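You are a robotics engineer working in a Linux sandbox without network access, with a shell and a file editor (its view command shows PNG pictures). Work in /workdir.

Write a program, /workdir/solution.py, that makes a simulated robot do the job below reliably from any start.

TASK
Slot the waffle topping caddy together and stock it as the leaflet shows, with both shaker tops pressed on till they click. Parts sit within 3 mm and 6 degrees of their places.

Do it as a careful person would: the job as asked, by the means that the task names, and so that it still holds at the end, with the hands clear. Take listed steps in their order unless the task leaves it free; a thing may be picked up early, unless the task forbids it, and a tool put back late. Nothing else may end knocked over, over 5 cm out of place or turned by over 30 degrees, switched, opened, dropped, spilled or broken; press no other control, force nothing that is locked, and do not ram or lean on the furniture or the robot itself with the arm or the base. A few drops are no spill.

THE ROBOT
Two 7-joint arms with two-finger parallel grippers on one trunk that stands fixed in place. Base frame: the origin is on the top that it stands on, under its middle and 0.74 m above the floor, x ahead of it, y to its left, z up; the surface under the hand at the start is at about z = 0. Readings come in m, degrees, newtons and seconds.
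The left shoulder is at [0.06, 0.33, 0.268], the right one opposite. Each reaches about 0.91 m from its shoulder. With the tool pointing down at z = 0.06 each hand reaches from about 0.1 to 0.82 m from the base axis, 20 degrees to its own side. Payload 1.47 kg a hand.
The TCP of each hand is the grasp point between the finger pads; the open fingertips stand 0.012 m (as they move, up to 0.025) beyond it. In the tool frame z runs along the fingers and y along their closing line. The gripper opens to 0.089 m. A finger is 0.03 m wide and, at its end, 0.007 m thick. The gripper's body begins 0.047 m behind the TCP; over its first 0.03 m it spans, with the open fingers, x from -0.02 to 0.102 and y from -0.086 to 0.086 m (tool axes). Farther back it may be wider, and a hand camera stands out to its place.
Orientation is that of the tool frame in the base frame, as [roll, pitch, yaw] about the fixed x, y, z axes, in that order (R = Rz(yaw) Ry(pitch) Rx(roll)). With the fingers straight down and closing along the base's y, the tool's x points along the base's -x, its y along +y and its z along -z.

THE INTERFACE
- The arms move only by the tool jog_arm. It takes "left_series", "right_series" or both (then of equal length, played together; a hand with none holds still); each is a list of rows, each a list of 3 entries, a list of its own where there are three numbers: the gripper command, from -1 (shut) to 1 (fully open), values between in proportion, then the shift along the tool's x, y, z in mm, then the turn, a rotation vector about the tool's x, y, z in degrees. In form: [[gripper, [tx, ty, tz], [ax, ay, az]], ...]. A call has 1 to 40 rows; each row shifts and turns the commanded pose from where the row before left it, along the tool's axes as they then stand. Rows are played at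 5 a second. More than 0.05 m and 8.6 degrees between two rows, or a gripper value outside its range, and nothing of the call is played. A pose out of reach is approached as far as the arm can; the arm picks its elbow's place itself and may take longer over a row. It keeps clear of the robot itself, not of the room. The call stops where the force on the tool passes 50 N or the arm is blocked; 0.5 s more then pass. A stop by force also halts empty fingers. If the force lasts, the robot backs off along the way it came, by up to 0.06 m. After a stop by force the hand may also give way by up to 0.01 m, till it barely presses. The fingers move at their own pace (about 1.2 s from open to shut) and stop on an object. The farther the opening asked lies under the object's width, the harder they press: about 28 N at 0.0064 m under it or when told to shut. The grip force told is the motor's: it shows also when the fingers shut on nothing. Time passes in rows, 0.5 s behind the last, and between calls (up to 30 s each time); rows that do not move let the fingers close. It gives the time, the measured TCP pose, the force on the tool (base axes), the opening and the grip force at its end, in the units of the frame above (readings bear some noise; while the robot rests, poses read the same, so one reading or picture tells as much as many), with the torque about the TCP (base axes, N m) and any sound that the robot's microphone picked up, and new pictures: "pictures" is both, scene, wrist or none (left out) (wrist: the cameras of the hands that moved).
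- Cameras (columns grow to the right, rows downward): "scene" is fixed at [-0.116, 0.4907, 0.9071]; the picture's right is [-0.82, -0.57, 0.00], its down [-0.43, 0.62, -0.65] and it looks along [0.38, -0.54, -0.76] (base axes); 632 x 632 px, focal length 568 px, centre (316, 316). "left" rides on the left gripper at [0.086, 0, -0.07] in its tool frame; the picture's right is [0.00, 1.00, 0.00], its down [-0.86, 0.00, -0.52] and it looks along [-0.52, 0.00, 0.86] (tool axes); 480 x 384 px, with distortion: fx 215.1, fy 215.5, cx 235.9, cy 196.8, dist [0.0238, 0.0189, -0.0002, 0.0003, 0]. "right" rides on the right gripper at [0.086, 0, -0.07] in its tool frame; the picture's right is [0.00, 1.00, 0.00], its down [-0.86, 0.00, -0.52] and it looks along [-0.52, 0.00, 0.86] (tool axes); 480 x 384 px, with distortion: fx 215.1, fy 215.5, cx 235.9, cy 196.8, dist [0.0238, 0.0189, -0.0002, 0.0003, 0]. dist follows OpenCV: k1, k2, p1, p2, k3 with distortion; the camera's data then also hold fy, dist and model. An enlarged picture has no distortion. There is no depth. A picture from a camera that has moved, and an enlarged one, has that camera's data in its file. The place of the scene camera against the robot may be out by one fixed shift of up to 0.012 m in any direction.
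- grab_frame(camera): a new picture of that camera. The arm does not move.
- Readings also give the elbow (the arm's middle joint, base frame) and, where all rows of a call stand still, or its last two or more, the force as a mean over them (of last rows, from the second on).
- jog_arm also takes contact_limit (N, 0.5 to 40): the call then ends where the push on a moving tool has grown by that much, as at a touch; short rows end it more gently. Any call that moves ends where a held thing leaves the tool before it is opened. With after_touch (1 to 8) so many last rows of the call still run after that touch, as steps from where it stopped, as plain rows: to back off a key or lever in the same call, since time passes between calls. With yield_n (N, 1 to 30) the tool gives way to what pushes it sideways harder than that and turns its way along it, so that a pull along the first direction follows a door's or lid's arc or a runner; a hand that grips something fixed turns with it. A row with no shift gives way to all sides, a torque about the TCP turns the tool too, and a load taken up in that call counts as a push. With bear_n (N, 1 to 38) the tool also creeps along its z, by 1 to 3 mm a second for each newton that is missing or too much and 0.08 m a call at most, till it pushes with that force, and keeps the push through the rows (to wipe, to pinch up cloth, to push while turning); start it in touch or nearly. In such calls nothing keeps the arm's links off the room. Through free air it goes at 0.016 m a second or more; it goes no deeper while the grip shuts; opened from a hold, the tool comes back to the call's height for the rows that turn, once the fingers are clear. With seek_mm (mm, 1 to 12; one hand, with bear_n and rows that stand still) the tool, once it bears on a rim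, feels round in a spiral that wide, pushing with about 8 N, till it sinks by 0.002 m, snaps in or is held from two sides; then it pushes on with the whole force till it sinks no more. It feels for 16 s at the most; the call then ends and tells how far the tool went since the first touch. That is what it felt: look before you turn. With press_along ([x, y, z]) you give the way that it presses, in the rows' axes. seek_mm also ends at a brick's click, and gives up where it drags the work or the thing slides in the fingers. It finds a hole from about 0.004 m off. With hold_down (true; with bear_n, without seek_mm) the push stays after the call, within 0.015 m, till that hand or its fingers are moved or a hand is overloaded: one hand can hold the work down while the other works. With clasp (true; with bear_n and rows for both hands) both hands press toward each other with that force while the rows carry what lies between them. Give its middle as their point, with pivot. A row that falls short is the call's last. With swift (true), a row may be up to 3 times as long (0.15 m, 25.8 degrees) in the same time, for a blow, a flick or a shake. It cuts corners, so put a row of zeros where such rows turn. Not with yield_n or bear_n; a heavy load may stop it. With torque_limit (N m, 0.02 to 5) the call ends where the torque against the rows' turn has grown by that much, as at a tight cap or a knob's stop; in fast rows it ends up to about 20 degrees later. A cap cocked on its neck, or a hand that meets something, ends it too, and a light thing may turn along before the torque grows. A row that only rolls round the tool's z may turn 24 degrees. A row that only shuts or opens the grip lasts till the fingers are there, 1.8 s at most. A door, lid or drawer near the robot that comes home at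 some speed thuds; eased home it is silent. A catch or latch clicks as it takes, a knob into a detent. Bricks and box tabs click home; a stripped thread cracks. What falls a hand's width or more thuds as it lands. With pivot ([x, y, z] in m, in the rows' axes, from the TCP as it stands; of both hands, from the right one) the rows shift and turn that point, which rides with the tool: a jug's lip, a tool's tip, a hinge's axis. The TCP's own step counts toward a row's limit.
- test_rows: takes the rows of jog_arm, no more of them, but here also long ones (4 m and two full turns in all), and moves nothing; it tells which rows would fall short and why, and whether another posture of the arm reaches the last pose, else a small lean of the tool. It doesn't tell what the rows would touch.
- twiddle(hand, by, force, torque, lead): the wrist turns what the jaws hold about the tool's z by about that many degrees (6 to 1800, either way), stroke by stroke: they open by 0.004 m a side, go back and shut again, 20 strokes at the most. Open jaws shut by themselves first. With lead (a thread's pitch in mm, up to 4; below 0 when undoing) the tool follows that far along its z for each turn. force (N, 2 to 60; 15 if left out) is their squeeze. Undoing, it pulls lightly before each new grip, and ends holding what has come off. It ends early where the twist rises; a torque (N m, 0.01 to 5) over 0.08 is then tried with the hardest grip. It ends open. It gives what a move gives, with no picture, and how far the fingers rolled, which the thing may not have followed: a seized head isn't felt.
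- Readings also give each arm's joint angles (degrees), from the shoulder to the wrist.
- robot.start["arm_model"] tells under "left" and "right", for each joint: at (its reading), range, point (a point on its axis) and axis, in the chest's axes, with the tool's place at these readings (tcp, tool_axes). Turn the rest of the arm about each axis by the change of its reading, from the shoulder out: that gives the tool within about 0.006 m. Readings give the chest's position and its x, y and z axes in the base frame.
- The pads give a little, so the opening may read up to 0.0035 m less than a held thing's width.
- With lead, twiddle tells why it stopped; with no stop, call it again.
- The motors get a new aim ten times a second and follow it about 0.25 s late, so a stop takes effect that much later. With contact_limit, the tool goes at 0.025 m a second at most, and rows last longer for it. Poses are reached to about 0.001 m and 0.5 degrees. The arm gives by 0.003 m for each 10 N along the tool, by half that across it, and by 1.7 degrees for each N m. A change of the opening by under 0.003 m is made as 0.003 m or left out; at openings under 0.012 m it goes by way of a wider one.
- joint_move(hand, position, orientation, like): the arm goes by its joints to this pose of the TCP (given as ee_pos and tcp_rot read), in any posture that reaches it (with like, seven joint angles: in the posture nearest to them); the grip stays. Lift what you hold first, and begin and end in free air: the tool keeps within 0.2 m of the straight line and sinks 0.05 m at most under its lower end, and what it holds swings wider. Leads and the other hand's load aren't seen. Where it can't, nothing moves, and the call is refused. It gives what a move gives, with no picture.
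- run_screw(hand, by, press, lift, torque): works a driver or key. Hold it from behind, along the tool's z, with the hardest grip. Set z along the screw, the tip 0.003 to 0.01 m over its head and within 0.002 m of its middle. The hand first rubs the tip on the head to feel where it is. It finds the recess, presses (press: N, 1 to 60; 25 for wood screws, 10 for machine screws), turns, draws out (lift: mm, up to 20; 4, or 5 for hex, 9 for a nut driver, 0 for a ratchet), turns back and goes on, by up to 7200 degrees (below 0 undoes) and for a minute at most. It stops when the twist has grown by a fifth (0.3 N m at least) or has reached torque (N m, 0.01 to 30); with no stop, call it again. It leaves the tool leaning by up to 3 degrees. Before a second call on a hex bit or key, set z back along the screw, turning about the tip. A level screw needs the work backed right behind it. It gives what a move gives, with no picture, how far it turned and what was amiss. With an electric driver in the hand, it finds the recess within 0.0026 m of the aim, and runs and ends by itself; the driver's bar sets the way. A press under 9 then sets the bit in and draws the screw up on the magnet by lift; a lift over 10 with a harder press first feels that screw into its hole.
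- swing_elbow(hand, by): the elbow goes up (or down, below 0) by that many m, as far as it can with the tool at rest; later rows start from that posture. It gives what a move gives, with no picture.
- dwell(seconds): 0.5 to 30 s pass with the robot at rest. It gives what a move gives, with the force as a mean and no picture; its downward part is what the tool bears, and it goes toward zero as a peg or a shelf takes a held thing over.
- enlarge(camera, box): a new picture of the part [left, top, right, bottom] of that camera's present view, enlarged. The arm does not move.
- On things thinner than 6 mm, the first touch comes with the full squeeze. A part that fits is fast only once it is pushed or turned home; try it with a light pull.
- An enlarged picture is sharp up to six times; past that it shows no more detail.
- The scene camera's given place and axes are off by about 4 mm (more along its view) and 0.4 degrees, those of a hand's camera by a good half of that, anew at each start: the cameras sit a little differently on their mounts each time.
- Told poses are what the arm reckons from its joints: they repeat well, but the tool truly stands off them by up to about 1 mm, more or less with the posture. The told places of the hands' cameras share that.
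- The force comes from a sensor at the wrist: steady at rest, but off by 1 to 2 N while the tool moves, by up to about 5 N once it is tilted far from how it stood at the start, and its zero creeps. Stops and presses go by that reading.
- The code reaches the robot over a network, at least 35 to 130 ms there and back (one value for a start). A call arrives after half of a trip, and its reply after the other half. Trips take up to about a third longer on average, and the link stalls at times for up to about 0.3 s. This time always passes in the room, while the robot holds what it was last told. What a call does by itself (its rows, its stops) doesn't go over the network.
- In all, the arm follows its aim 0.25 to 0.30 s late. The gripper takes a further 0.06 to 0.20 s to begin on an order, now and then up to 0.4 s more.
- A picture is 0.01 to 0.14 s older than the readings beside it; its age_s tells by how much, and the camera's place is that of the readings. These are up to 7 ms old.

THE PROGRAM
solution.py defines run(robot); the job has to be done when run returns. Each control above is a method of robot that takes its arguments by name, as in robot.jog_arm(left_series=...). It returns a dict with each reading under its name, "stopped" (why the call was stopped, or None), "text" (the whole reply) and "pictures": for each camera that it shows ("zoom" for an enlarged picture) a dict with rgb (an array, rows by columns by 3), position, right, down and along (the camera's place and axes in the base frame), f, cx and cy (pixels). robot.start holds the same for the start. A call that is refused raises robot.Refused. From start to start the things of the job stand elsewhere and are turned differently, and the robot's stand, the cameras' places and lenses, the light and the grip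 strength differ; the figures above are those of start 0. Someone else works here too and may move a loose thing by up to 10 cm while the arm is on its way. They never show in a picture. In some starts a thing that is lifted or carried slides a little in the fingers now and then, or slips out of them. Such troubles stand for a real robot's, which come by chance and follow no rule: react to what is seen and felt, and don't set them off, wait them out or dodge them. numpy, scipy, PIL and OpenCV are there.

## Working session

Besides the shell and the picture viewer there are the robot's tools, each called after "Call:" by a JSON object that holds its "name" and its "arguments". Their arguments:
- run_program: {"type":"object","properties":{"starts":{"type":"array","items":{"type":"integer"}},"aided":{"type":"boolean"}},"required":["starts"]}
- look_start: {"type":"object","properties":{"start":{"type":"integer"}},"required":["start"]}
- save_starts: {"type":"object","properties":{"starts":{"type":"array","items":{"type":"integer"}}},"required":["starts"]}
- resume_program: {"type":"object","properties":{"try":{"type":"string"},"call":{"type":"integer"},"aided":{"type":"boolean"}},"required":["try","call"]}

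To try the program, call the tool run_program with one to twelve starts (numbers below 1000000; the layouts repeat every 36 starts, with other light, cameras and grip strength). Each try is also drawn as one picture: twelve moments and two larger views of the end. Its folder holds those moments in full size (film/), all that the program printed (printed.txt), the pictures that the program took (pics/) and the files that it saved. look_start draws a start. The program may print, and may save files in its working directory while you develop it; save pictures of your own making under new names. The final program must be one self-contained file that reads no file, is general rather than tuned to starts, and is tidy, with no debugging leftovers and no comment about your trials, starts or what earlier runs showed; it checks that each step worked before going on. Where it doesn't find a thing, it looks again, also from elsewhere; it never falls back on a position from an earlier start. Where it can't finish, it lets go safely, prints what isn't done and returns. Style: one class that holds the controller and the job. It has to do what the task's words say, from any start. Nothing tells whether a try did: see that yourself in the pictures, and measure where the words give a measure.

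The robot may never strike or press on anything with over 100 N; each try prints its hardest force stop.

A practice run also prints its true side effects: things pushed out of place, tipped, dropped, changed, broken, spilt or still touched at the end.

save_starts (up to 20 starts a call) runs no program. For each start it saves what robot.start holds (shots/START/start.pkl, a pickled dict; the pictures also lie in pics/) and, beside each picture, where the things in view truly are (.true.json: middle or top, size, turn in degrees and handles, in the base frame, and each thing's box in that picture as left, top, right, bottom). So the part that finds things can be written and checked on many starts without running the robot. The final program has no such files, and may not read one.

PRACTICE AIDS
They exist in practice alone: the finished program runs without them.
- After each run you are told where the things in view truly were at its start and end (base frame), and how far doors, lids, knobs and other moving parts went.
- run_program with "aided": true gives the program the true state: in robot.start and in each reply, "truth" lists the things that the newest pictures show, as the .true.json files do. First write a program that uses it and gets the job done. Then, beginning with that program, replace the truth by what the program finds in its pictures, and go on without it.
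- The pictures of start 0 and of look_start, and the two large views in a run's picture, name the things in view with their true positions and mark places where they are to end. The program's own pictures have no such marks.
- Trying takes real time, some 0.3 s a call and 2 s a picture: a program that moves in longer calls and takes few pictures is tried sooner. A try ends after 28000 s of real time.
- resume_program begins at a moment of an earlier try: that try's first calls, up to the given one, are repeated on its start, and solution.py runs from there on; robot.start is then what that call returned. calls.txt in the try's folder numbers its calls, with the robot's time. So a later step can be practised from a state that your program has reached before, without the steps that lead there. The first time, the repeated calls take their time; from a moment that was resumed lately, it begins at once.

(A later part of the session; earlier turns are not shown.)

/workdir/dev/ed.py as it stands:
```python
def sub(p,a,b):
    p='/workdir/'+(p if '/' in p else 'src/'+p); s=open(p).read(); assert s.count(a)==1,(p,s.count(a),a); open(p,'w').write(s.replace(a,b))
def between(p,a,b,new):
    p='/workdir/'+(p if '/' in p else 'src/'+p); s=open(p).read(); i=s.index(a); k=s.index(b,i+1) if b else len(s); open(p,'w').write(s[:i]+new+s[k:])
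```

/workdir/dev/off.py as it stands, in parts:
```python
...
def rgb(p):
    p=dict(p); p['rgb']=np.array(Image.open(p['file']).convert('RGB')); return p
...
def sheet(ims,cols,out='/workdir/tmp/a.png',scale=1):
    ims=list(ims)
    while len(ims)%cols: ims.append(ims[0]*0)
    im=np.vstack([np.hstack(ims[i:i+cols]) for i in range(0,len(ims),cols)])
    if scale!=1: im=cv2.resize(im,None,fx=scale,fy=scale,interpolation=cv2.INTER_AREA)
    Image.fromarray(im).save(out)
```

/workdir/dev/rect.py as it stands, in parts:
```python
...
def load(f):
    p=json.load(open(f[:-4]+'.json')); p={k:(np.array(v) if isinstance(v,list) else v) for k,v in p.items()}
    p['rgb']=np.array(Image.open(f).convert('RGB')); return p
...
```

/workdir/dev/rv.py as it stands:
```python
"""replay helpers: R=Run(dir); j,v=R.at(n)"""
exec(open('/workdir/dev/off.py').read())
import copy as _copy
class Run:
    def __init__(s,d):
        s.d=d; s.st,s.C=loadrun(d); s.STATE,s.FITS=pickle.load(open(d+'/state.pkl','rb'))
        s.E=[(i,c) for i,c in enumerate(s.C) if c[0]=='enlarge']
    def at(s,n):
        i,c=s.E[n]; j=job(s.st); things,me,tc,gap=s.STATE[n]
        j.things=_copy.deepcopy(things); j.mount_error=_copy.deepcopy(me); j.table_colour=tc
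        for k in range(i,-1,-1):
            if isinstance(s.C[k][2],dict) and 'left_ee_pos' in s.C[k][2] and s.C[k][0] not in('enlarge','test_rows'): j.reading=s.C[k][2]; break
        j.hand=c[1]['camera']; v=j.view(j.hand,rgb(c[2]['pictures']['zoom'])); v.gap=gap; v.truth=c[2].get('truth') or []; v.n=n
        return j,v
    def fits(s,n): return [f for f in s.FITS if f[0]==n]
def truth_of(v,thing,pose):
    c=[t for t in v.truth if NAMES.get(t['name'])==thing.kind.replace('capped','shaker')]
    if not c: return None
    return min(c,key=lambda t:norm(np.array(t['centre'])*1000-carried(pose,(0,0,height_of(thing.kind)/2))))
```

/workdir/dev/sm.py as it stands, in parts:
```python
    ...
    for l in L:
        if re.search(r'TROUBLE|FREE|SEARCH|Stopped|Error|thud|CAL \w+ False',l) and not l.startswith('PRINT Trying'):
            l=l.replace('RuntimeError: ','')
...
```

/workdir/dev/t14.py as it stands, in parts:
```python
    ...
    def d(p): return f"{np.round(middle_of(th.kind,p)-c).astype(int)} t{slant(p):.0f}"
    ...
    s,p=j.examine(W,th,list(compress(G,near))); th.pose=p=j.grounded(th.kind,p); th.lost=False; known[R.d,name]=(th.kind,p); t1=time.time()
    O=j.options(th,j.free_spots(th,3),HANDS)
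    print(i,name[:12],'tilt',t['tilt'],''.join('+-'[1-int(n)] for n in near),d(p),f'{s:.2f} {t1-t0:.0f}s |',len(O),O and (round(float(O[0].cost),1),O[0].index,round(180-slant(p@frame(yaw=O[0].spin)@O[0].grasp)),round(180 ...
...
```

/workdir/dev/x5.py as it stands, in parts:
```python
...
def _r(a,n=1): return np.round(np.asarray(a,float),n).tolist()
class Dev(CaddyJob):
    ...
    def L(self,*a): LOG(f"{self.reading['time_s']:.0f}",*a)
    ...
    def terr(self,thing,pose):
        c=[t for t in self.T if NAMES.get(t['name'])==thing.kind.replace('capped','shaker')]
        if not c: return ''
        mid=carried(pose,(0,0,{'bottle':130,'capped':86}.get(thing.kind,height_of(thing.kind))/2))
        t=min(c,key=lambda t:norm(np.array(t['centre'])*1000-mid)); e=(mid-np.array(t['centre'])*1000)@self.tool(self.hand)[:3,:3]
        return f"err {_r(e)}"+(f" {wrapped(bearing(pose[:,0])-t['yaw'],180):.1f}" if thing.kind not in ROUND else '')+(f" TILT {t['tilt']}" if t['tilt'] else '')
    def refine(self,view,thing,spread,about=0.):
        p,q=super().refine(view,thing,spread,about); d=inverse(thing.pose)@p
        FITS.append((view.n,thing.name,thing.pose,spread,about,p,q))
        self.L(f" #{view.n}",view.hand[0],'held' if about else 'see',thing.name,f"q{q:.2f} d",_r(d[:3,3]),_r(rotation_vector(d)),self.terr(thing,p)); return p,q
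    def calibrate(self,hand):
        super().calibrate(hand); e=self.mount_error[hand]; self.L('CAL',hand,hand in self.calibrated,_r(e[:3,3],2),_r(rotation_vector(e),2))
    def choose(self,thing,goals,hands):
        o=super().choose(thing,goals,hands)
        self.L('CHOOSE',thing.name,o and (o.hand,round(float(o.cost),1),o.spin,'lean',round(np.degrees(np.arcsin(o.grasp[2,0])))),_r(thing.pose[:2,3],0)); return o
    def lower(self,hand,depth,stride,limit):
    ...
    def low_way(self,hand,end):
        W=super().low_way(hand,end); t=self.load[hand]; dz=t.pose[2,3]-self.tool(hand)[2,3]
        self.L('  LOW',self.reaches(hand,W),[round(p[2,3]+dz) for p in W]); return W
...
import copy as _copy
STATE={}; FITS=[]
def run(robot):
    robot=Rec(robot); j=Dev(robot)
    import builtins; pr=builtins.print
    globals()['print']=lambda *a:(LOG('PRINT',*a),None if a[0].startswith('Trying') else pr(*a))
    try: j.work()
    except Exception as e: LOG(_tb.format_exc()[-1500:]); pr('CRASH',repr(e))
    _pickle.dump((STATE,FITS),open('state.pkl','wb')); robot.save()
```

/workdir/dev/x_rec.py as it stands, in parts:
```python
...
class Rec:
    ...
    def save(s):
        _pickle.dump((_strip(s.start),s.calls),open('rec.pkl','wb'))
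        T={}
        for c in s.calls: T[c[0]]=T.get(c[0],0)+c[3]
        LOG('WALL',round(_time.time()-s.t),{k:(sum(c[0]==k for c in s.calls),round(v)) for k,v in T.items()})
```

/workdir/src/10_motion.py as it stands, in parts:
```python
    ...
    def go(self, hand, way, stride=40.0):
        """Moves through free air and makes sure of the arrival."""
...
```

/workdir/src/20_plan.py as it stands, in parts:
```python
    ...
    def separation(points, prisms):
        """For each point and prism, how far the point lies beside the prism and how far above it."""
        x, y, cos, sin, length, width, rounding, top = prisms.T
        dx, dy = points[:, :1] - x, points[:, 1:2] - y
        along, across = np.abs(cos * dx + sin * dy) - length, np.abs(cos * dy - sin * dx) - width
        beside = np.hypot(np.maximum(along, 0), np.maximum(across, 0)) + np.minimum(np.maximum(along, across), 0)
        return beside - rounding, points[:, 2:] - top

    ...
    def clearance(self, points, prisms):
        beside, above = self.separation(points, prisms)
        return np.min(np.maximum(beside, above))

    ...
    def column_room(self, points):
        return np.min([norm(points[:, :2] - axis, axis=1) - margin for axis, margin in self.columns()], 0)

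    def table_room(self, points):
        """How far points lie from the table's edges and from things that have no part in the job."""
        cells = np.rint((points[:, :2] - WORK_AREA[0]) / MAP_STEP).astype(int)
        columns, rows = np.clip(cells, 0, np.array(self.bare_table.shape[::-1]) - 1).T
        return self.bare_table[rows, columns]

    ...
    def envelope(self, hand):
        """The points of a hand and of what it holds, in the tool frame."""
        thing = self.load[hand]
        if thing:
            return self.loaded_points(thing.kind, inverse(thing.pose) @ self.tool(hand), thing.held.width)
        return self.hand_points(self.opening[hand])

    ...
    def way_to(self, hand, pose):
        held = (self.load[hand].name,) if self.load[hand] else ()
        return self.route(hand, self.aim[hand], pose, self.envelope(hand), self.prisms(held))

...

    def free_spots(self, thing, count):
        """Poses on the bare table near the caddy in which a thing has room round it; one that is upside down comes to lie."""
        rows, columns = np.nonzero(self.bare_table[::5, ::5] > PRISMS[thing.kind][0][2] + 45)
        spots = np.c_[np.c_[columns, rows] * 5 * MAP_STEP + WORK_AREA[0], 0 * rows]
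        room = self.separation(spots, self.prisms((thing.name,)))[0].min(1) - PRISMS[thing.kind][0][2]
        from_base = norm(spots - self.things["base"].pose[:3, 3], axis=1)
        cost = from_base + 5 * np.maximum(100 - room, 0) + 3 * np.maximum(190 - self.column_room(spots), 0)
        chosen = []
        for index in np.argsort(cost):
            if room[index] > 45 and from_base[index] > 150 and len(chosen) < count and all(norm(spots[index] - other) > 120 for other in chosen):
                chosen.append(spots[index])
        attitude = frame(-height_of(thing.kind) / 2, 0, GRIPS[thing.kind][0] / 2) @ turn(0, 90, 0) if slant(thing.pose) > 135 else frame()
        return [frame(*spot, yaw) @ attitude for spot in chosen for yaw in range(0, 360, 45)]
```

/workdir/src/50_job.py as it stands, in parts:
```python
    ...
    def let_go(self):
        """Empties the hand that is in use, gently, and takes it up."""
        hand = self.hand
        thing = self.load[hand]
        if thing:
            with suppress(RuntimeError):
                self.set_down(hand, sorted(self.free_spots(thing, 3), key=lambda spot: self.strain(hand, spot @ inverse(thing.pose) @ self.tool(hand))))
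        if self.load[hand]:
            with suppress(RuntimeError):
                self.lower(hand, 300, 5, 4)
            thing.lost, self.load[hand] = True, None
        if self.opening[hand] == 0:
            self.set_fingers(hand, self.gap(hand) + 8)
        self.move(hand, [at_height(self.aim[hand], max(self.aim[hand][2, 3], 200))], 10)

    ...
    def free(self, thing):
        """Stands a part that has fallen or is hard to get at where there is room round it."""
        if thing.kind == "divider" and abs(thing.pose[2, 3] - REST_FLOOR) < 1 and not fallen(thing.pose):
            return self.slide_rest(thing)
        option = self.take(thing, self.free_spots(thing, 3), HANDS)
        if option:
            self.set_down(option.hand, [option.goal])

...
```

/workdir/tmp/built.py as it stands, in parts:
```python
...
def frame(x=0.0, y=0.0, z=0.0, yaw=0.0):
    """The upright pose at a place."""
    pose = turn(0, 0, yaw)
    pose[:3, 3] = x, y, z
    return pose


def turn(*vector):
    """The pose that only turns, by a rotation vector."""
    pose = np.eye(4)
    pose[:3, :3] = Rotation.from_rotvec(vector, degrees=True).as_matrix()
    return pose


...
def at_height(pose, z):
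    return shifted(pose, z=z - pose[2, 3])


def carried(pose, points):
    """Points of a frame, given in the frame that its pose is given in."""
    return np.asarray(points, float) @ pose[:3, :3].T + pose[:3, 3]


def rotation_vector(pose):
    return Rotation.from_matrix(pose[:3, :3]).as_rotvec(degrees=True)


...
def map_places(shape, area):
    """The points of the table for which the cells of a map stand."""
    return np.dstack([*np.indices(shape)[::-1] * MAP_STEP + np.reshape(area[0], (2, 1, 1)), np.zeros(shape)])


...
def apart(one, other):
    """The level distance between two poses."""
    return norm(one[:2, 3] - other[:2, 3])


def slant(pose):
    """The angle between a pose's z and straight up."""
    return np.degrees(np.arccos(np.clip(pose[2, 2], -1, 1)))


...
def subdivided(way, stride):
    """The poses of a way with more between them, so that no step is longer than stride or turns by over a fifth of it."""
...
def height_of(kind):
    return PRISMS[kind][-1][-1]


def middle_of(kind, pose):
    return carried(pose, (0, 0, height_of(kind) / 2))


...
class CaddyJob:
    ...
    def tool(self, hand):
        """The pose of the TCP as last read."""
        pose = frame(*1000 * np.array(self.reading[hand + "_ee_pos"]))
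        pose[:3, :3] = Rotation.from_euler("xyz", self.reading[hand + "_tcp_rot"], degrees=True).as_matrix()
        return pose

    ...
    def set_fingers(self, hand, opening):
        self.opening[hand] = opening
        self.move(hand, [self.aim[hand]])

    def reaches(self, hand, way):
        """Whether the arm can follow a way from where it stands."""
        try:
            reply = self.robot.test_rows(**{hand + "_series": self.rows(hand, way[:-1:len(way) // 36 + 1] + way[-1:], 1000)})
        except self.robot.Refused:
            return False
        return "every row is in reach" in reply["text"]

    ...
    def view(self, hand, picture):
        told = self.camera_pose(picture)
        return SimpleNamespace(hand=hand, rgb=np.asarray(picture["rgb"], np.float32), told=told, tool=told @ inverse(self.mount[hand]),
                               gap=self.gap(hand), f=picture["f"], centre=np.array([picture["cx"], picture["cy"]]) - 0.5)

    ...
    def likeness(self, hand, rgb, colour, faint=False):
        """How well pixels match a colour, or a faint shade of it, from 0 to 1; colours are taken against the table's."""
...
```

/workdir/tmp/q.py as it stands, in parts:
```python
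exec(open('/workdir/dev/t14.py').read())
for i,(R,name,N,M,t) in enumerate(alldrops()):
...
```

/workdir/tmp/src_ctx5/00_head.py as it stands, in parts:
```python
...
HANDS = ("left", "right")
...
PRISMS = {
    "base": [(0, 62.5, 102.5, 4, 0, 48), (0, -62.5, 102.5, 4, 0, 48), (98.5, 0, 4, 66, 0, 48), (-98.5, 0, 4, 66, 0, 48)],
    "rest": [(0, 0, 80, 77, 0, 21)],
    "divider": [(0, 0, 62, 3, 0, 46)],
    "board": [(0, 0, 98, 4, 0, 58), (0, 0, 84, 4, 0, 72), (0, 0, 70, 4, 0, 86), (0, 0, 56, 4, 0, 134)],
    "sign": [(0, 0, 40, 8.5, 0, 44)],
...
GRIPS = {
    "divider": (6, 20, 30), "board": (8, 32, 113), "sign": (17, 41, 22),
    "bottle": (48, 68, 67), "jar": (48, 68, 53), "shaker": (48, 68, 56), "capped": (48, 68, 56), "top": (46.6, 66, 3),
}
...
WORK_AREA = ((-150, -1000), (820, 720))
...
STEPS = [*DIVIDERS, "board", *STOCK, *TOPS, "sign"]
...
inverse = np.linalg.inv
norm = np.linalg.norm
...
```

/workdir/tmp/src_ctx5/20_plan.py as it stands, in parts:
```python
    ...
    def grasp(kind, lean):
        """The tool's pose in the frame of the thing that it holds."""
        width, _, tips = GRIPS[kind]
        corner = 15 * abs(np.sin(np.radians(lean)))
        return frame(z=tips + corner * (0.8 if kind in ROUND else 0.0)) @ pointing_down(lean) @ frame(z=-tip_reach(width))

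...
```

```bash
cd /workdir && cat > tmp/e.py <<'E'
exec(open('/workdir/dev/ed.py').read())
between('20_plan.py','    def free_spots(',None,'''    def free_spots(self, thing):
        """Poses on the bare table near the caddy in which a thing has room round it; one that is upside down comes to lie."""
        spots = map_places(self.bare_table.shape, WORK_AREA)[::5, ::5].reshape(-1, 3)
        attitude = frame(-height_of(thing.kind) / 2, 0, GRIPS[thing.kind][0] / 2) @ turn(0, 90, 0) if slant(thing.pose) > 135 else frame()
        prisms, found = self.prisms((thing.name,)), []
        from_base, from_thing = (norm(spots - pose[:3, 3], axis=1) for pose in (self.things["base"].pose, thing.pose))
        for yaw in range(0, 360, 30):
            along = [spots + frame(yaw=yaw)[:3, 0] * PRISMS[thing.kind][0][2] * part for part in np.linspace(-1, 1, 5)]
            room = np.min([np.minimum(self.separation(places, prisms)[0].min(1), self.table_room(places)) for places in along], 0)
            cost = from_base + from_thing / 2 + 5 * np.maximum(100 - room, 0) + 3 * np.maximum(190 - self.column_room(spots), 0)
            cost[(room < 45) | (from_base < 150)] = np.inf
            for _ in range(4):
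                if np.isfinite(cost.min()):
                    found.append(frame(*spots[cost.argmin()], yaw) @ attitude)
                    cost[norm(spots - spots[cost.argmin()], axis=1) < 120] = np.inf
        return found
''')
sub('50_job.py','sorted(self.free_spots(thing, 3),','sorted(self.free_spots(thing),')
sub('50_job.py','self.free_spots(thing, 3), HANDS','self.free_spots(thing), HANDS')
sub('dev/t14.py','free_spots(th,3)','free_spots(th)')
between('dev/x5.py','    def refine(','    def calibrate(','''    def refine(self,views,thing,spread,pivot):
        p,q=super().refine(views,thing,spread,pivot); d=inverse(thing.pose)@p; view=views[0]
        if len(views)>1: return p,q
        FITS.append((view.n,thing.name,thing.pose,spread,pivot,p,q))
        self.L(f" #{view.n}",view.hand[0],'held' if self.load[view.hand] is thing else 'see',thing.name,f"q{q:.2f} d",_r(d[:3,3]),_r(rotation_vector(d)),self.terr(thing,p)); return p,q
    def examine(self,views,thing,guesses):
        s,p=super().examine(views,thing,guesses); EX.append(([v.n for v in views],thing.name,guesses,s,p))
        self.L('EXAMINE',thing.name,[v.n for v in views],len(guesses),f'{s:.2f} slant {slant(p):.0f}',_r(middle_of(thing.kind,p),0),self.terr(thing,p)); return s,p
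''')
sub('dev/x5.py',"'lean',round(np.degrees(np.arcsin(o.grasp[2,0])))","'grasp',o.index,_r(o.goal[:2,3],0)")
sub('dev/x5.py','STATE={}; FITS=[]','STATE={}; FITS=[]; EX=[]')
sub('dev/x5.py',"robot.save()","_pickle.dump((EX,j.bare_table),open('ex.pkl','wb')); robot.save()")
E
python tmp/e.py
cat > dev/x8.py <<'E'
class Drop(Dev):
    """practice drops by opening the fingers; then the normal recovery"""
    todo=[]
    def carry(self,hand,pose):
        th=self.load[hand]
        if th.name not in self.todo: return super().carry(hand,pose)
        self.todo.remove(th.name); rng=self.rng
        way=self.low_way(hand,pose) if apart(pose,self.aim[hand])>40 else None
        if not way or not self.reaches(hand,way): way=self.way_to(hand,pose)
        P=subdivided([self.aim[hand],*way],35); tip=th.kind!='board' and rng.random()<TIP
        if tip:
            pr=self.prisms((th.name,)); k=int(np.argmax([min(self.separation(p[None,:3,3],pr)[0].min(),110)-p[2,3]/3 for p in P]))
            p=at_height(P[k],max(P[k][2,3],110)); tilts=[p@turn(s*35,0,0) for s in(1,-1)]
            t=max(tilts,key=lambda t:self.clearance(carried(t,self.envelope(hand)),pr))
            if self.clearance(carried(t,self.envelope(hand)),pr)>5 and self.reaches(hand,P[1:k+1]+[p,t]): self.go(hand,P[1:k+1]+[p,t],36)
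            else: self.go(hand,P[1:k+1]+[p],36)
            self.load[hand]=None; self.set_fingers(hand,80)
        else:
            rows=self.rows(hand,way,35); k=int(len(rows)-rng.uniform(1,7)) if rng.random()<.6 else int(len(rows)*rng.uniform(.05,1))
            rows=rows[:k+2]
            for r in rows[-3:]: r[0]=min(2*(GRIPS[th.kind][0]+22)/89-1,1)
            if len(rows)>40: self.robot.jog_arm(**{hand+'_series':rows[:-40]})
            b=self.tool(hand); self.reading=self.robot.jog_arm(**{hand+'_series':rows[-40:]})
            self.aim[hand]=self.tool(hand); self.opening[hand]=GRIPS[th.kind][0]+22; self.load[hand]=None; th.pose=self.tool(hand)@inverse(b)@th.pose
        th.lost=True; raise RuntimeError(f'DROPPED {th.name} tip={tip}')
    def make_room(self):
        super().make_room()
        self.rng=np.random.default_rng(SEED+int(abs(self.robot.start['right_ee_pos'][1])*1e4)+int(self.robot.start['pictures']['scene']['f']*100))
        self.todo=[STEPS[self.rng.choice(g)] for g in GROUPS]
SEED=0; TIP=.5; GROUPS=[[0,1,2,2],[3,4,5,6,7,8],[9,10,11,11]]
Dev=Drop
E
sed -i "s/TROUBLE|FREE|SEARCH|Stopped/TROUBLE|FREE|SEARCH|EXAMINE|Stopped/" dev/sm.py
python dev/t14.py 0 9 14 19 23 35 3 && python dev/build.py x_rec.py x_aid.py x5.py x8.py
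```

```text
0 board tilt 90 ++++++-- [-2  0  0] t90 0.48 10s | 65 (13.8, 7, 0, 90) 0s
3 sugar shaker tilt 90 ++++++++ [-1  0  0] t90 0.46 10s | 75 (6.5, 19, 5, 85) 1s
9 board tilt 90 ++++++-- [0 0 1] t90 0.52 10s | 38 (5.1, 6, 8, 90) 0s
14 board tilt 90 ++++++-- [1 0 0] t90 0.58 9s | 34 (13.9, 7, 0, 90) 0s
19 board tilt 86 ++++-- [1 0 1] t85 0.52 8s | 56 (20.6, 6, 10, 90) 0s
23 board tilt 93 ++++-- [ 0 -1  0] t93 0.39 7s | 59 (8.2, 7, 7, 90) 0s
35 sign tilt 90 +++- [-1  0  0] t90 0.41 5s | 57 (10.5, 7, 14, 76) 0s
1772 lines
```

Call:
{"name": "run_program", "arguments": {"starts": [72,73,74,75,76,77,78,79], "aided": true}}

```text
start 72: the program ran to its end; ended at 224 s after 144 calls; force stops 0; side effects: none; picture: runs/025_start72/film.png
truly, at the start (base frame, m): cross divider middle [0.408, 0.213, 0.028], turned -67.0 degrees; cross divider middle [0.459, 0.235, 0.028], turned -67.0 degrees; handle board middle [0.509, 0.256, 0.072], turned -67.0 degrees; toppings sign middle [0.221, 0.202, 0.022], turned 80.0 degrees; sugar shaker middle [0.411, -0.317, 0.043], turned -29.0 degrees; cinnamon shaker middle [0.344, -0.169, 0.043], turned 159.0 degrees; strawberry sauce bottle middle [0.142, -0.195, 0.065], turned 1.0 degrees; caramel sauce bottle middle [0.3, -0.275, 0.065], turned -114.0 degrees; sprinkles jar middle [0.201, -0.283, 0.044], turned -165.0 degrees; blueberry jar middle [0.161, -0.016, 0.044], turned -93.0 degrees; shaker top middle [0.409, 0.058, 0.009], turned -13.0 degrees; shaker top middle [0.432, -0.14, 0.009], turned 33.0 degrees; divider rest middle [0.459, 0.235, 0.011], turned -67.0 degrees; caddy base middle [0.289, 0.014, 0.024], turned -93.0 degrees; leaflet middle [0.6, -0.309, 0.133], turned -94.0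 degrees; scrap tray middle [0.433, 0.571, 0.015], turned -93.0 degrees
truly, at the end (base frame, m): cross divider middle [0.345, 0.226, 0.015], turned -49.0 degrees; cross divider middle [0.459, 0.235, 0.028], turned -67.0 degrees; handle board middle [0.509, 0.256, 0.072], turned -67.0 degrees; toppings sign middle [0.221, 0.202, 0.022], turned 80.0 degrees; sugar shaker middle [0.411, -0.317, 0.043], turned -29.0 degrees; cinnamon shaker middle [0.344, -0.169, 0.043], turned 159.0 degrees; strawberry sauce bottle middle [0.142, -0.195, 0.065], turned 1.0 degrees; caramel sauce bottle middle [0.3, -0.275, 0.065], turned -114.0 degrees; sprinkles jar middle [0.201, -0.283, 0.044], turned -165.0 degrees; blueberry jar middle [0.161, -0.016, 0.044], turned -93.0 degrees; shaker top middle [0.409, 0.058, 0.009], turned -13.0 degrees; shaker top middle [0.432, -0.14, 0.009], turned 33.0 degrees; divider rest middle [0.459, 0.235, 0.011], turned -67.0 degrees; caddy base middle [0.289, 0.014, 0.024], turned -93.0 degrees; scrap tray middle [0.433, 0.571, 0.015], turned -93.0 degrees
CRASH TypeError("can't multiply sequence by non-int of type 'numpy.bool'")

start 73: the program ran to its end; ended at 178 s after 129 calls; force stops 0; side effects: none; picture: runs/025_start73/film.png
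truly, at the start (base frame, m): cross divider middle [0.146, -0.027, 0.028], turned -87.0 degrees; cross divider middle [0.201, -0.024, 0.028], turned -87.0 degrees; handle board middle [0.256, -0.021, 0.072], turned -87.0 degrees; toppings sign middle [0.447, -0.266, 0.022], turned 27.0 degrees; sugar shaker middle [0.53, -0.72, 0.043], turned -23.0 degrees; cinnamon shaker middle [0.39, -0.465, 0.043], turned -96.0 degrees; strawberry sauce bottle middle [0.286, -0.694, 0.065], turned -106.0 degrees; caramel sauce bottle middle [0.415, -0.54, 0.065], turned 41.0 degrees; sprinkles jar middle [0.318, -0.787, 0.044], turned 149.0 degrees; blueberry jar middle [0.492, -0.611, 0.044], turned -77.0 degrees; shaker top middle [0.081, -0.539, 0.009], turned -113.0 degrees; shaker top middle [0.065, -0.426, 0.009], turned 146.0 degrees; divider rest middle [0.201, -0.024, 0.011], turned -87.0 degrees; caddy base middle [0.316, -0.316, 0.024], turned -84.0 degrees; scrap tray middle [0.367, 0.258, 0.015], turned -84.0 degrees
truly, at the end (base frame, m): cross divider middle [0.2, -0.193, 0.023], turned -104.0 degrees; cross divider middle [0.201, -0.024, 0.028], turned -87.0 degrees; handle board middle [0.256, -0.021, 0.072], turned -87.0 degrees; toppings sign middle [0.447, -0.266, 0.022], turned 27.0 degrees; sugar shaker middle [0.53, -0.72, 0.043], turned -23.0 degrees; cinnamon shaker middle [0.39, -0.465, 0.043], turned -96.0 degrees; strawberry sauce bottle middle [0.286, -0.694, 0.065], turned -106.0 degrees; caramel sauce bottle middle [0.415, -0.54, 0.065], turned 41.0 degrees; sprinkles jar middle [0.318, -0.787, 0.044], turned 149.0 degrees; blueberry jar middle [0.492, -0.611, 0.044], turned -77.0 degrees; shaker top middle [0.081, -0.539, 0.009], turned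 -113.0 degrees; shaker top middle [0.23, -0.54, 0.009], turned -155.0 degrees; divider rest middle [0.201, -0.024, 0.011], turned -87.0 degrees; caddy base middle [0.316, -0.316, 0.024], turned -84.0 degrees
CRASH TypeError("can't multiply sequence by non-int of type 'numpy.bool'")

start 74: the program ran to its end; ended at 315 s after 210 calls; force stops 0; side effects: none; picture: runs/025_start74/film.png
truly, at the start (base frame, m): cross divider middle [0.258, 0.465, 0.028], turned -73.0 degrees; cross divider middle [0.311, 0.481, 0.028], turned -73.0 degrees; handle board middle [0.364, 0.497, 0.072], turned -73.0 degrees; toppings sign middle [0.508, 0.397, 0.022], turned -130.0 degrees; sugar shaker middle [0.086, -0.063, 0.043], turned 97.0 degrees; cinnamon shaker middle [0.484, 0.256, 0.043], turned 34.0 degrees; strawberry sauce bottle middle [0.169, -0.012, 0.065], turned -107.0 degrees; caramel sauce bottle middle [0.087, -0.22, 0.065], turned -145.0 degrees; sprinkles jar middle [0.322, -0.002, 0.044], turned -140.0 degrees; blueberry jar middle [0.384, -0.206, 0.044], turned -90.0 degrees; shaker top middle [0.385, 0.136, 0.009], turned -131.0 degrees; shaker top middle [0.336, -0.093, 0.009], turned 31.0 degrees; divider rest middle [0.311, 0.481, 0.011], turned -73.0 degrees; leaflet middle [0.578, -0.101, 0.133], turned -94.0 degrees; caddy base middle [0.266, 0.203, 0.024], turned -94.0 degrees; scrap tray middle [0.419, 0.758, 0.015], turned -94.0 degrees
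truly, at the end (base frame, m): cross divider middle [0.27, 0.237, 0.031], turned 176.0 degrees; cross divider middle [0.265, 0.17, 0.031], turned 176.0 degrees; handle board middle [0.249, 0.203, 0.058], turned 90.0 degrees; toppings sign middle [0.508, 0.397, 0.022], turned -130.0 degrees; sugar shaker middle [0.086, -0.063, 0.043], turned 97.0 degrees; cinnamon shaker middle [0.484, 0.256, 0.043], turned 34.0 degrees; strawberry sauce bottle middle [0.169, -0.012, 0.065], turned -107.0 degrees; caramel sauce bottle middle [0.087, -0.22, 0.065], turned -145.0 degrees; sprinkles jar middle [0.322, -0.002, 0.044], turned -140.0 degrees; blueberry jar middle [0.384, -0.206, 0.044], turned -90.0 degrees; shaker top middle [0.385, 0.136, 0.009], turned -131.0 degrees; shaker top middle [0.336, -0.093, 0.009], turned 31.0 degrees; caddy base middle [0.267, 0.204, 0.024], turned -94.0 degrees; divider rest middle [0.311, 0.481, 0.011], turned -73.0 degrees; leaflet middle [0.578, -0.101, 0.133], turned -94.0 degrees
CRASH TypeError("can't multiply sequence by non-int of type 'numpy.bool'")

start 75: the program ran to its end; ended at 367 s after 250 calls; force stops 0; side effects: none; picture: runs/025_start75/film.png
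truly, at the start (base frame, m): cross divider middle [0.215, 0.431, 0.028], turned -108.0 degrees; cross divider middle [0.267, 0.414, 0.028], turned -108.0 degrees; handle board middle [0.32, 0.397, 0.072], turned -108.0 degrees; toppings sign middle [0.148, 0.12, 0.022], turned -90.0 degrees; sugar shaker middle [0.421, 0.076, 0.043], turned 172.0 degrees; cinnamon shaker middle [0.201, -0.152, 0.043], turned 118.0 degrees; strawberry sauce bottle middle [0.392, -0.106, 0.065], turned -84.0 degrees; caramel sauce bottle middle [0.434, -0.353, 0.065], turned -47.0 degrees; sprinkles jar middle [0.428, -0.193, 0.044], turned 29.0 degrees; blueberry jar middle [0.411, 0.182, 0.044], turned 155.0 degrees; shaker top middle [0.056, -0.09, 0.009], turned 167.0 degrees; shaker top middle [0.322, -0.244, 0.009], turned -91.0 degrees; caddy base middle [0.273, 0.101, 0.024], turned -92.0 degrees; divider rest middle [0.267, 0.414, 0.011], turned -108.0 degrees; scrap tray middle [0.398, 0.663, 0.015], turned -92.0 degrees; leaflet middle [0.599, -0.188, 0.133], turned -92.0 degrees
truly, at the end (base frame, m): cross divider middle [0.275, 0.133, 0.031], turned 178.0 degrees; cross divider middle [0.272, 0.068, 0.031], turned 178.0 degrees; handle board middle [0.256, 0.146, 0.057], turned 94.0 degrees; toppings sign middle [0.148, 0.12, 0.022], turned -90.0 degrees; sugar shaker middle [0.421, 0.076, 0.043], turned 172.0 degrees; cinnamon shaker middle [0.201, -0.152, 0.043], turned 118.0 degrees; caramel sauce bottle middle [0.434, -0.353, 0.065], turned -47.0 degrees; blueberry jar middle [0.411, 0.182, 0.044], turned 155.0 degrees; shaker top middle [0.056, -0.09, 0.009], turned 167.0 degrees; caddy base middle [0.274, 0.1, 0.024], turned -92.0 degrees; divider rest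 middle [0.267, 0.414, 0.011], turned -108.0 degrees; leaflet middle [0.599, -0.188, 0.133], turned -92.0 degrees
CRASH TypeError("can't multiply sequence by non-int of type 'numpy.bool'")

start 76: the program ran to its end; ended at 212 s after 142 calls; force stops 0; side effects: none; picture: runs/025_start76/film.png
truly, at the start (base frame, m): cross divider middle [0.34, 0.315, 0.028], turned -74.0 degrees; cross divider middle [0.393, 0.33, 0.028], turned -74.0 degrees; handle board middle [0.446, 0.346, 0.072], turned -74.0 degrees; toppings sign middle [0.192, 0.214, 0.022], turned -112.0 degrees; sugar shaker middle [0.379, -0.165, 0.043], turned 22.0 degrees; cinnamon shaker middle [0.182, -0.182, 0.043], turned 112.0 degrees; strawberry sauce bottle middle [0.377, -0.248, 0.065], turned 157.0 degrees; caramel sauce bottle middle [0.368, -0.35, 0.065], turned 50.0 degrees; sprinkles jar middle [0.28, -0.268, 0.044], turned -106.0 degrees; blueberry jar middle [0.496, 0.072, 0.044], turned -18.0 degrees; shaker top middle [0.261, -0.168, 0.009], turned 105.0 degrees; shaker top middle [0.103, -0.157, 0.009], turned -91.0 degrees; divider rest middle [0.393, 0.33, 0.011], turned -74.0 degrees; leaflet middle [0.628, -0.264, 0.133], turned -91.0 degrees; caddy base middle [0.301, 0.024, 0.024], turned -91.0 degrees; scrap tray middle [0.425, 0.586, 0.015], turned -91.0 degrees
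truly, at the end (base frame, m): cross divider middle [0.299, 0.224, 0.003], turned -33.0 degrees; cross divider middle [0.393, 0.33, 0.028], turned -74.0 degrees; handle board middle [0.446, 0.346, 0.072], turned -74.0 degrees; toppings sign middle [0.192, 0.214, 0.022], turned -112.0 degrees; sugar shaker middle [0.379, -0.165, 0.043], turned 22.0 degrees; cinnamon shaker middle [0.182, -0.182, 0.043], turned 112.0 degrees; strawberry sauce bottle middle [0.377, -0.248, 0.065], turned 157.0 degrees; caramel sauce bottle middle [0.368, -0.35, 0.065], turned 50.0 degrees; sprinkles jar middle [0.28, -0.268, 0.044], turned -106.0 degrees; blueberry jar middle [0.496, 0.072, 0.044], turned -18.0 degrees; shaker top middle [0.261, -0.168, 0.009], turned 105.0 degrees; shaker top middle [0.103, -0.157, 0.009], turned -91.0 degrees; caddy base middle [0.301, 0.024, 0.024], turned -91.0 degrees; divider rest middle [0.393, 0.33, 0.011], turned -74.0 degrees
CRASH TypeError("can't multiply sequence by non-int of type 'numpy.bool'")

start 77: the program ran to its end; ended at 299 s after 202 calls; force stops 0; side effects: none; picture: runs/025_start77/film.png
truly, at the start (base frame, m): cross divider middle [0.434, 0.118, 0.028], turned -46.0 degrees; cross divider middle [0.473, 0.156, 0.028], turned -46.0 degrees; handle board middle [0.512, 0.195, 0.072], turned -46.0 degrees; toppings sign middle [0.112, -0.071, 0.022], turned -46.0 degrees; sugar shaker middle [0.093, -0.193, 0.043], turned -101.0 degrees; strawberry sauce bottle middle [0.498, -0.467, 0.065], turned 25.0 degrees; caramel sauce bottle middle [0.448, -0.065, 0.065], turned 5.0 degrees; sprinkles jar middle [0.269, -0.404, 0.044], turned 77.0 degrees; blueberry jar middle [0.498, -0.227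, 0.044], turned -84.0 degrees; shaker top middle [0.41, -0.248, 0.009], turned -46.0 degrees; shaker top middle [0.322, -0.3, 0.009], turned 91.0 degrees; caddy base middle [0.31, -0.103, 0.024], turned -85.0 degrees; leaflet middle [0.668, -0.351, 0.133], turned -85.0 degrees; divider rest middle [0.473, 0.156, 0.011], turned -46.0 degrees
truly, at the end (base frame, m): cross divider middle [0.307, -0.071, 0.031], turned -174.0 degrees; cross divider middle [0.313, -0.136, 0.031], turned 5.0 degrees; handle board middle [0.319, -0.087, 0.121], turned -89.0 degrees; toppings sign middle [0.112, -0.071, 0.022], turned -46.0 degrees; sugar shaker middle [0.093, -0.193, 0.043], turned -101.0 degrees; cinnamon shaker middle [0.19, -0.487, 0.043], turned -89.0 degrees; strawberry sauce bottle middle [0.498, -0.467, 0.065], turned 25.0 degrees; caramel sauce bottle middle [0.448, -0.065, 0.065], turned 5.0 degrees; sprinkles jar middle [0.269, -0.404, 0.044], turned 77.0 degrees; blueberry jar middle [0.498, -0.227, 0.044], turned -84.0 degrees; shaker top middle [0.41, -0.248, 0.009], turned -46.0 degrees; shaker top middle [0.322, -0.3, 0.009], turned 91.0 degrees; caddy base middle [0.31, -0.103, 0.024], turned -85.0 degrees; divider rest middle [0.473, 0.156, 0.011], turned -46.0 degrees; leaflet middle [0.668, -0.351, 0.133], turned -85.0 degrees
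CRASH TypeError("can't multiply sequence by non-int of type 'numpy.bool'")

start 78: the program ran to its end; ended at 288 s after 189 calls; force stops 0; side effects: none; picture: runs/025_start78/film.png
truly, at the start (base frame, m): cross divider middle [0.167, -0.053, 0.028], turned -98.0 degrees; handle board middle [0.276, -0.068, 0.072], turned -98.0 degrees; toppings sign middle [0.576, -0.231, 0.022], turned 96.0 degrees; sugar shaker middle [0.532, -0.738, 0.043], turned -173.0 degrees; cinnamon shaker middle [0.386, -0.506, 0.043], turned 7.0 degrees; strawberry sauce bottle middle [0.464, -0.283, 0.065], turned 64.0 degrees; caramel sauce bottle middle [0.4, -0.711, 0.065], turned -5.0 degrees; sprinkles jar middle [0.485, -0.566, 0.044], turned 161.0 degrees; blueberry jar middle [0.082, -0.512, 0.044], turned 101.0 degrees; shaker top middle [0.145, -0.254, 0.009], turned 33.0 degrees; shaker top middle [0.192, -0.325, 0.009], turned -2.0 degrees; divider rest middle [0.222, -0.06, 0.011], turned -98.0 degrees; caddy base middle [0.318, -0.342, 0.024], turned -85.0 degrees; scrap tray middle [0.377, 0.23, 0.015], turned -85.0 degrees
truly, at the end (base frame, m): cross divider middle [0.316, -0.31, 0.031], turned -175.0 degrees; cross divider middle [0.198, -0.186, 0.015], turned -115.0 degrees; handle board middle [0.276, -0.068, 0.072], turned -98.0 degrees; toppings sign middle [0.576, -0.231, 0.022], turned 96.0 degrees; sugar shaker middle [0.532, -0.738, 0.043], turned -173.0 degrees; cinnamon shaker middle [0.386, -0.506, 0.043], turned 7.0 degrees; strawberry sauce bottle middle [0.464, -0.283, 0.065], turned 64.0 degrees; caramel sauce bottle middle [0.4, -0.711, 0.065], turned -5.0 degrees; sprinkles jar middle [0.485, -0.566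, 0.044], turned 161.0 degrees; blueberry jar middle [0.082, -0.512, 0.044], turned 101.0 degrees; shaker top middle [0.41, -0.141, 0.009], turned -57.0 degrees; shaker top middle [0.33, -0.181, 0.009], turned -93.0 degrees; divider rest middle [0.222, -0.06, 0.011], turned -98.0 degrees; caddy base middle [0.318, -0.342, 0.024], turned -85.0 degrees
CRASH TypeError("can't multiply sequence by non-int of type 'numpy.bool'")

start 79: the program ran to its end; ended at 150 s after 100 calls; force stops 0; side effects: none; picture: runs/025_start79/film.png
truly, at the start (base frame, m): cross divider middle [0.166, 0.064, 0.028], turned -73.0 degrees; cross divider middle [0.219, 0.08, 0.028], turned -73.0 degrees; handle board middle [0.271, 0.096, 0.072], turned -73.0 degrees; toppings sign middle [0.155, -0.224, 0.022], turned 6.0 degrees; sugar shaker middle [0.457, -0.22, 0.043], turned 51.0 degrees; cinnamon shaker middle [0.42, -0.304, 0.043], turned -89.0 degrees; strawberry sauce bottle middle [0.409, -0.104, 0.065], turned -180.0 degrees; caramel sauce bottle middle [0.341, -0.425, 0.065], turned -81.0 degrees; sprinkles jar middle [0.334, -0.593, 0.044], turned 31.0 degrees; blueberry jar middle [0.224, -0.356, 0.044], turned 10.0 degrees; shaker top middle [0.076, -0.456, 0.009], turned 98.0 degrees; shaker top middle [0.145, -0.425, 0.009], turned 97.0 degrees; caddy base middle [0.291, -0.145, 0.024], turned -88.0 degrees; divider rest middle [0.219, 0.08, 0.011], turned -73.0 degrees
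truly, at the end (base frame, m): cross divider middle [0.166, 0.064, 0.028], turned -73.0 degrees; cross divider middle [0.219, 0.08, 0.028], turned -73.0 degrees; handle board middle [0.271, 0.096, 0.072], turned -73.0 degrees; toppings sign middle [0.155, -0.224, 0.022], turned 6.0 degrees; sugar shaker middle [0.457, -0.22, 0.043], turned 51.0 degrees; cinnamon shaker middle [0.42, -0.304, 0.043], turned -89.0 degrees; strawberry sauce bottle middle [0.409, -0.104, 0.065], turned -180.0 degrees; caramel sauce bottle middle [0.341, -0.425, 0.065], turned -81.0 degrees; sprinkles jar middle [0.334, -0.593, 0.044], turned 31.0 degrees; blueberry jar middle [0.224, -0.356, 0.044], turned 10.0 degrees; shaker top middle [0.076, -0.456, 0.009], turned 98.0 degrees; shaker top middle [0.145, -0.425, 0.009], turned 97.0 degrees
Stopped, as not found: sugar shaker. Not done: first divider, second divider, board, blueberry jar, strawberry bottle, caramel bottle, sprinkles jar, sugar shaker, cinnamon shaker, first shaker top, second shaker top, sign.
```

```bash
cd /workdir
grep -n "sugar" runs/025_start79/log.txt | cut -c1-150 | head -20; cat > tmp/q.py <<'E'
exec(open('/workdir/dev/rv.py').read())
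R=Run('/workdir/runs/025_start79'); ims=[]
for n in range(12):
    j,v=R.at(n); ims.append(v.rgb.astype(np.uint8))
j,_=R.at(len(R.E)-1); print({h:np.exp(c)-4 for h,c in j.table_colour.items()})
sheet(ims,4,scale=.75)
E
python tmp/q.py
```

```text
11:72  #22 r see sugar shaker q0.26 d [9.7, -11.8, 0.8] [0.0, 0.0, 0.0] err [143.1, 70.4, 2.4]
12:73  #23 r see sugar shaker q0.19 d [4.6, 1.8, -2.9] [0.0, 0.0, 0.0] err [225.1, 162.6, 34.1]
13:79  #24 l see sugar shaker q0.11 d [-11.9, -3.0, -0.5] [0.0, 0.0, 0.0] err [452.2, -683.3, 4.9]
14:83  #25 l see sugar shaker q0.18 d [1.1, -9.9, -2.5] [0.0, 0.0, 0.0] err [568.1, 473.7, 3.5]
15:86  #26 l see sugar shaker q0.01 d [-2.6, -6.8, 0.6] [0.0, 0.0, 0.0] err [879.5, -391.9, -1.3]
18:133  #41 r see sugar shaker q0.24 d [12.7, -11.1, 0.3] [0.0, 0.0, 0.0] err [141.2, 66.8, 1.3]
19:135  #42 r see sugar shaker q0.19 d [5.1, 2.1, -2.1] [0.0, 0.0, 0.0] err [225.9, 161.2, 35.4]
20:141  #43 l see sugar shaker q0.11 d [-8.9, -1.1, 0.2] [0.0, 0.0, 0.0] err [460.9, -679.8, -1.0]
21:146  #44 l see sugar shaker q0.19 d [3.3, -8.8, -1.4] [0.0, 0.0, 0.0] err [565.0, 480.4, 4.2]
22:148  #45 l see sugar shaker q0.01 d [3.4, -10.9, 0.9] [0.0, 0.0, 0.0] err [871.9, -384.4, -1.5]
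23:PRINT Stopped, as not found: sugar shaker. Not done: first divider, second divider, board, blueberry jar, strawberry bottle, caramel bottle, sprink
{'left': array([137.24, 133.44, 131.19], dtype=float32), 'right': array([131.34, 128.31, 127.4 ], dtype=float32)}
```

View /workdir/tmp/a.png

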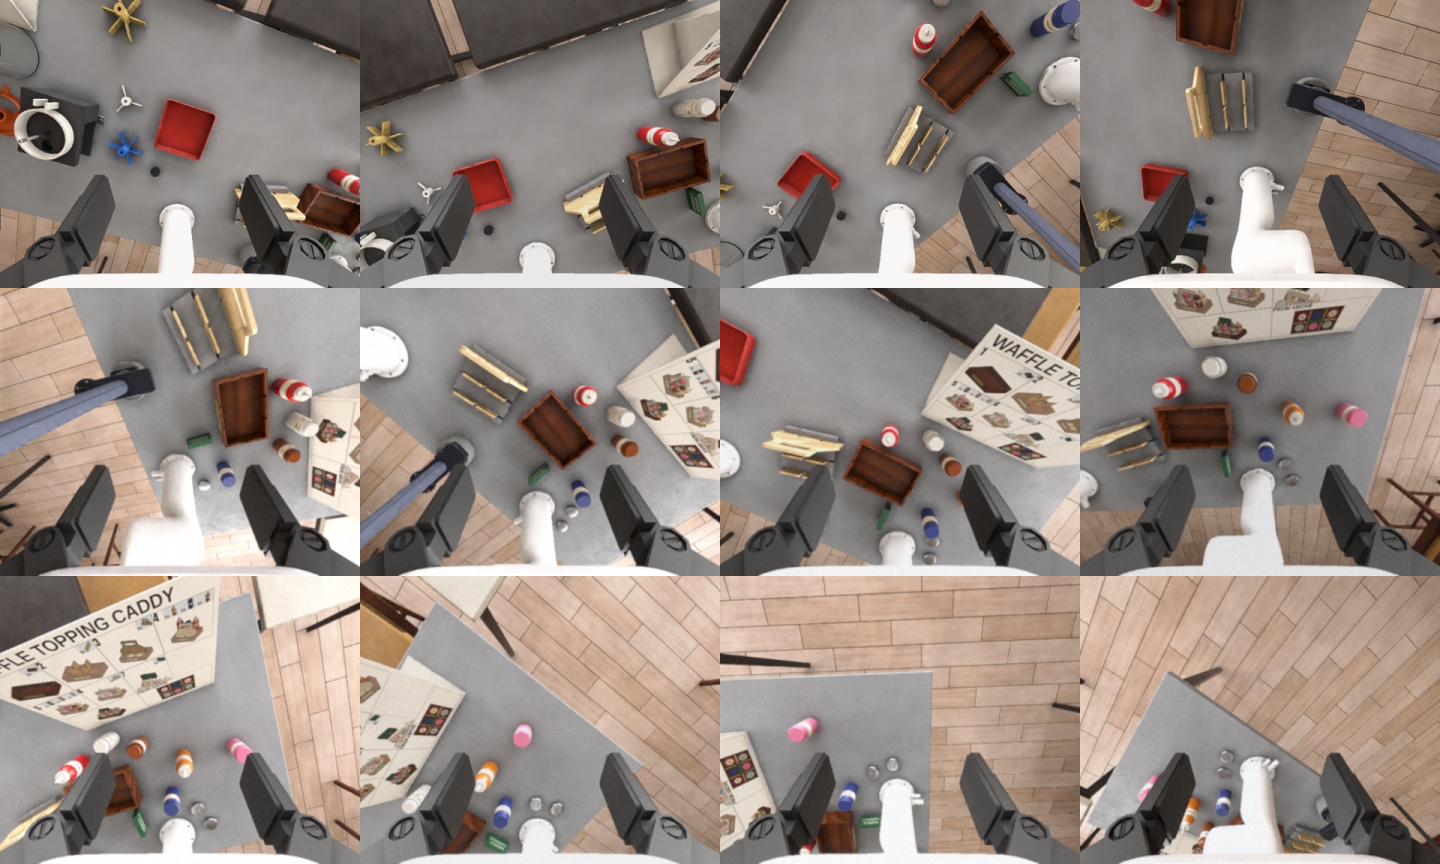

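```bash
cd /workdir && cat dev/sv.py dev/t3.py dev/data.py | head -70; cat > tmp/q.py <<'E'
exec(open('/workdir/dev/rv.py').read())
R=Run('/workdir/runs/025_start79'); ims=[]
j,_=R.at(22); print(j.things['leaflet'])
for n in (5,6,7,8):
    _,v=R.at(n); ims.append(np.dstack([j.likeness(v.hand,v.rgb,c)*255 for c in('white','table','wood')]).astype(np.uint8))
_,v=R.at(7); L=np.log(v.rgb+4)-j.table_colour['right']
for p in((178,103),(200,55),(150,95),(215,95),(350,250),(60,100)): l=L[p[1]-1:p[1]+2,p[0]-1:p[0]+2].mean((0,1)); print(p,l[1],l[::2]-l[1])
sheet(ims,4,scale=.75)
E
python tmp/q.py
```

```text
"""survey data sets: yields (tag, job, views, truth list)"""
from lay import truth as truth0
def alltruth(s,Ts):
    T=[]
    for t in [t for l in Ts for t in l]+truth0(s%36):
        if not any(u['name']==t['name'] and np.linalg.norm(np.subtract(u['centre'],t['centre']))<.01 for u in T): T.append(t)
    return T
def surveysets(pat='017',old=True,n=12):
    for d in sorted(glob.glob(f'/workdir/runs/{pat}_start*')):
        if not os.path.exists(d+'/rec.pkl'): continue
        s=int(d.split('start')[1]); st,C=loadrun(d); j=job(st); V=[]; Ts=[]
        for c in C:
            if not isinstance(c[2],dict): continue
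            if 'left_ee_pos' in c[2]: j.reading=c[2]
            if c[0]=='enlarge':
                V.append(j.view(c[1]['camera'],rgb(c[2]['pictures']['zoom']))); Ts.append(c[2].get('truth',[]))
                if len(V)==n: break
        yield d[-11:],j,V,alltruth(s,Ts)
    if old:
      for d in sorted(glob.glob('/workdir/runs/00[89]_start*')):
        s=int(d.split('start')[1]); log,am=pickle.load(open(d+'/log.pkl','rb')); log=[l for l in log if l[0]!='scene']
        if os.path.exists(f'/workdir/runs/017_start{s}'): continue
        st=pickle.load(open(f'/workdir/shots/{s%36}/start.pkl','rb'))
        for h in HANDS: st['pictures'][h]['rgb']=np.array(Image.open(f'{d}/pics/000_{h}.png').convert('RGB'))
        j=job(st); V=[]
        for h,r,p,t in log:
            p=dict(p); K=np.array([[p['f'],0,p['cx']-.5],[0,p['fy'],p['cy']-.5],[0,0,1]]); K2=K.copy(); K2[0,0]=K2[1,1]=p['f']*1.03
            p['rgb']=cv2.undistort(np.asarray(p['rgb']),K,np.array(p['dist']),None,K2); p['f']*=1.03; j.reading=dict(st,**{k:v for k,v in r.items() if k!='pictures'}); V.append(j.view(h,p))
        yield d[-11:],j,V,alltruth(s,[l[3] or [] for l in log])
exec(open('/workdir/dev/off.py').read()); exec(open('/workdir/dev/sv.py').read())
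import time
W=[('leaflet','leaflet','white',0),('caddy base','base','brown',0),('handle board','board','wood',5),('cross divider','divider','wood',5),('cross divider','divider','wood',5),('blueberry jar','jar','blue',0),('strawberry sauce bottle','bottle','red',0),('caramel sauce bottle','bottle','orange',0),('sprinkles jar','jar','pink',0),('cinnamon shaker','shaker','brown',0),('toppings sign','sign','green',0),('sugar shaker','shaker','white',0),('shaker top','top','table',0),('shaker top','top','table',0)]
for tag,j,V,T in surveysets(*sys.argv[1:2],old=len(sys.argv)<2):
    for h in HANDS: j.learn_table_colour(h,[v for v in V if v.hand==h])
    out=[]; t0=time.time()
    for i,(n,k,c,z) in enumerate(W):
        th=j.add(f'{n}{i}',k,frame(z=z),c); th.lost=True
        F=j.candidates(V,th,WORK_AREA if k!='leaflet' else ((300, -1100), (1000, 500))); P=[tpose(t) for t in T if t['name']==n]
        E=[min(apart(p,q) for q in P) for p in F]; good=[a for a,e in enumerate(E) if e<(30 if k=='leaflet' else 13)]
        if good: th.pose=F[good[0]]; th.lost=False
        if not good or good[0]: out.append(f"{n}: rank {good[:1]} {[np.round(p[:2,3]).tolist() for p in F[:2]]} {np.round(E)}")
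    print(tag[-2:],*out,round(time.time()-t0))
import sys; sys.path.insert(0,'/workdir/dev')
import pickle, glob, numpy as np, os, json
from lay import truth as truth0
def surveys():
    for d in sorted(glob.glob('/workdir/runs/00[89]_start*')):
        s=int(d.split('start')[1]); log,am=pickle.load(open(d+'/log.pkl','rb'))
        log=[l for l in log if l[0]!='scene']
        yield s,log,am,alltruth(s,log)
def alltruth(s,log=()):
    T=[]
    for t in truth0(s%36)+[t for l in log for t in (l[3] or [])]:
        if not any(u['name']==t['name'] and np.linalg.norm(np.subtract(u['centre'],t['centre']))<.01 for u in T): T.append(t)
    return T
namespace(name='leaflet', kind='leaflet', pose=array([[   0.96,    0.28,    0.  ,  644.  ],
       [  -0.28,    0.96,   -0.  , -260.  ],
       [  -0.  ,    0.  ,    1.  ,    0.  ],
       [   0.  ,    0.  ,    0.  ,    1.  ]]), colour='white', placed=False, lost=False, tried=[])
(178, 103) 0.3764066 [ 0.03 -0.06]
(200, 55) -0.39585283 [ 0.16 -0.15]
(150, 95) -0.08120966 [0.01 0.01]
(215, 95) -0.12299262 [-0.   -0.01]
(350, 250) -0.5663238 [-0. -0.]
(60, 100) 0.02008205 [-0.01  0.  ]
```

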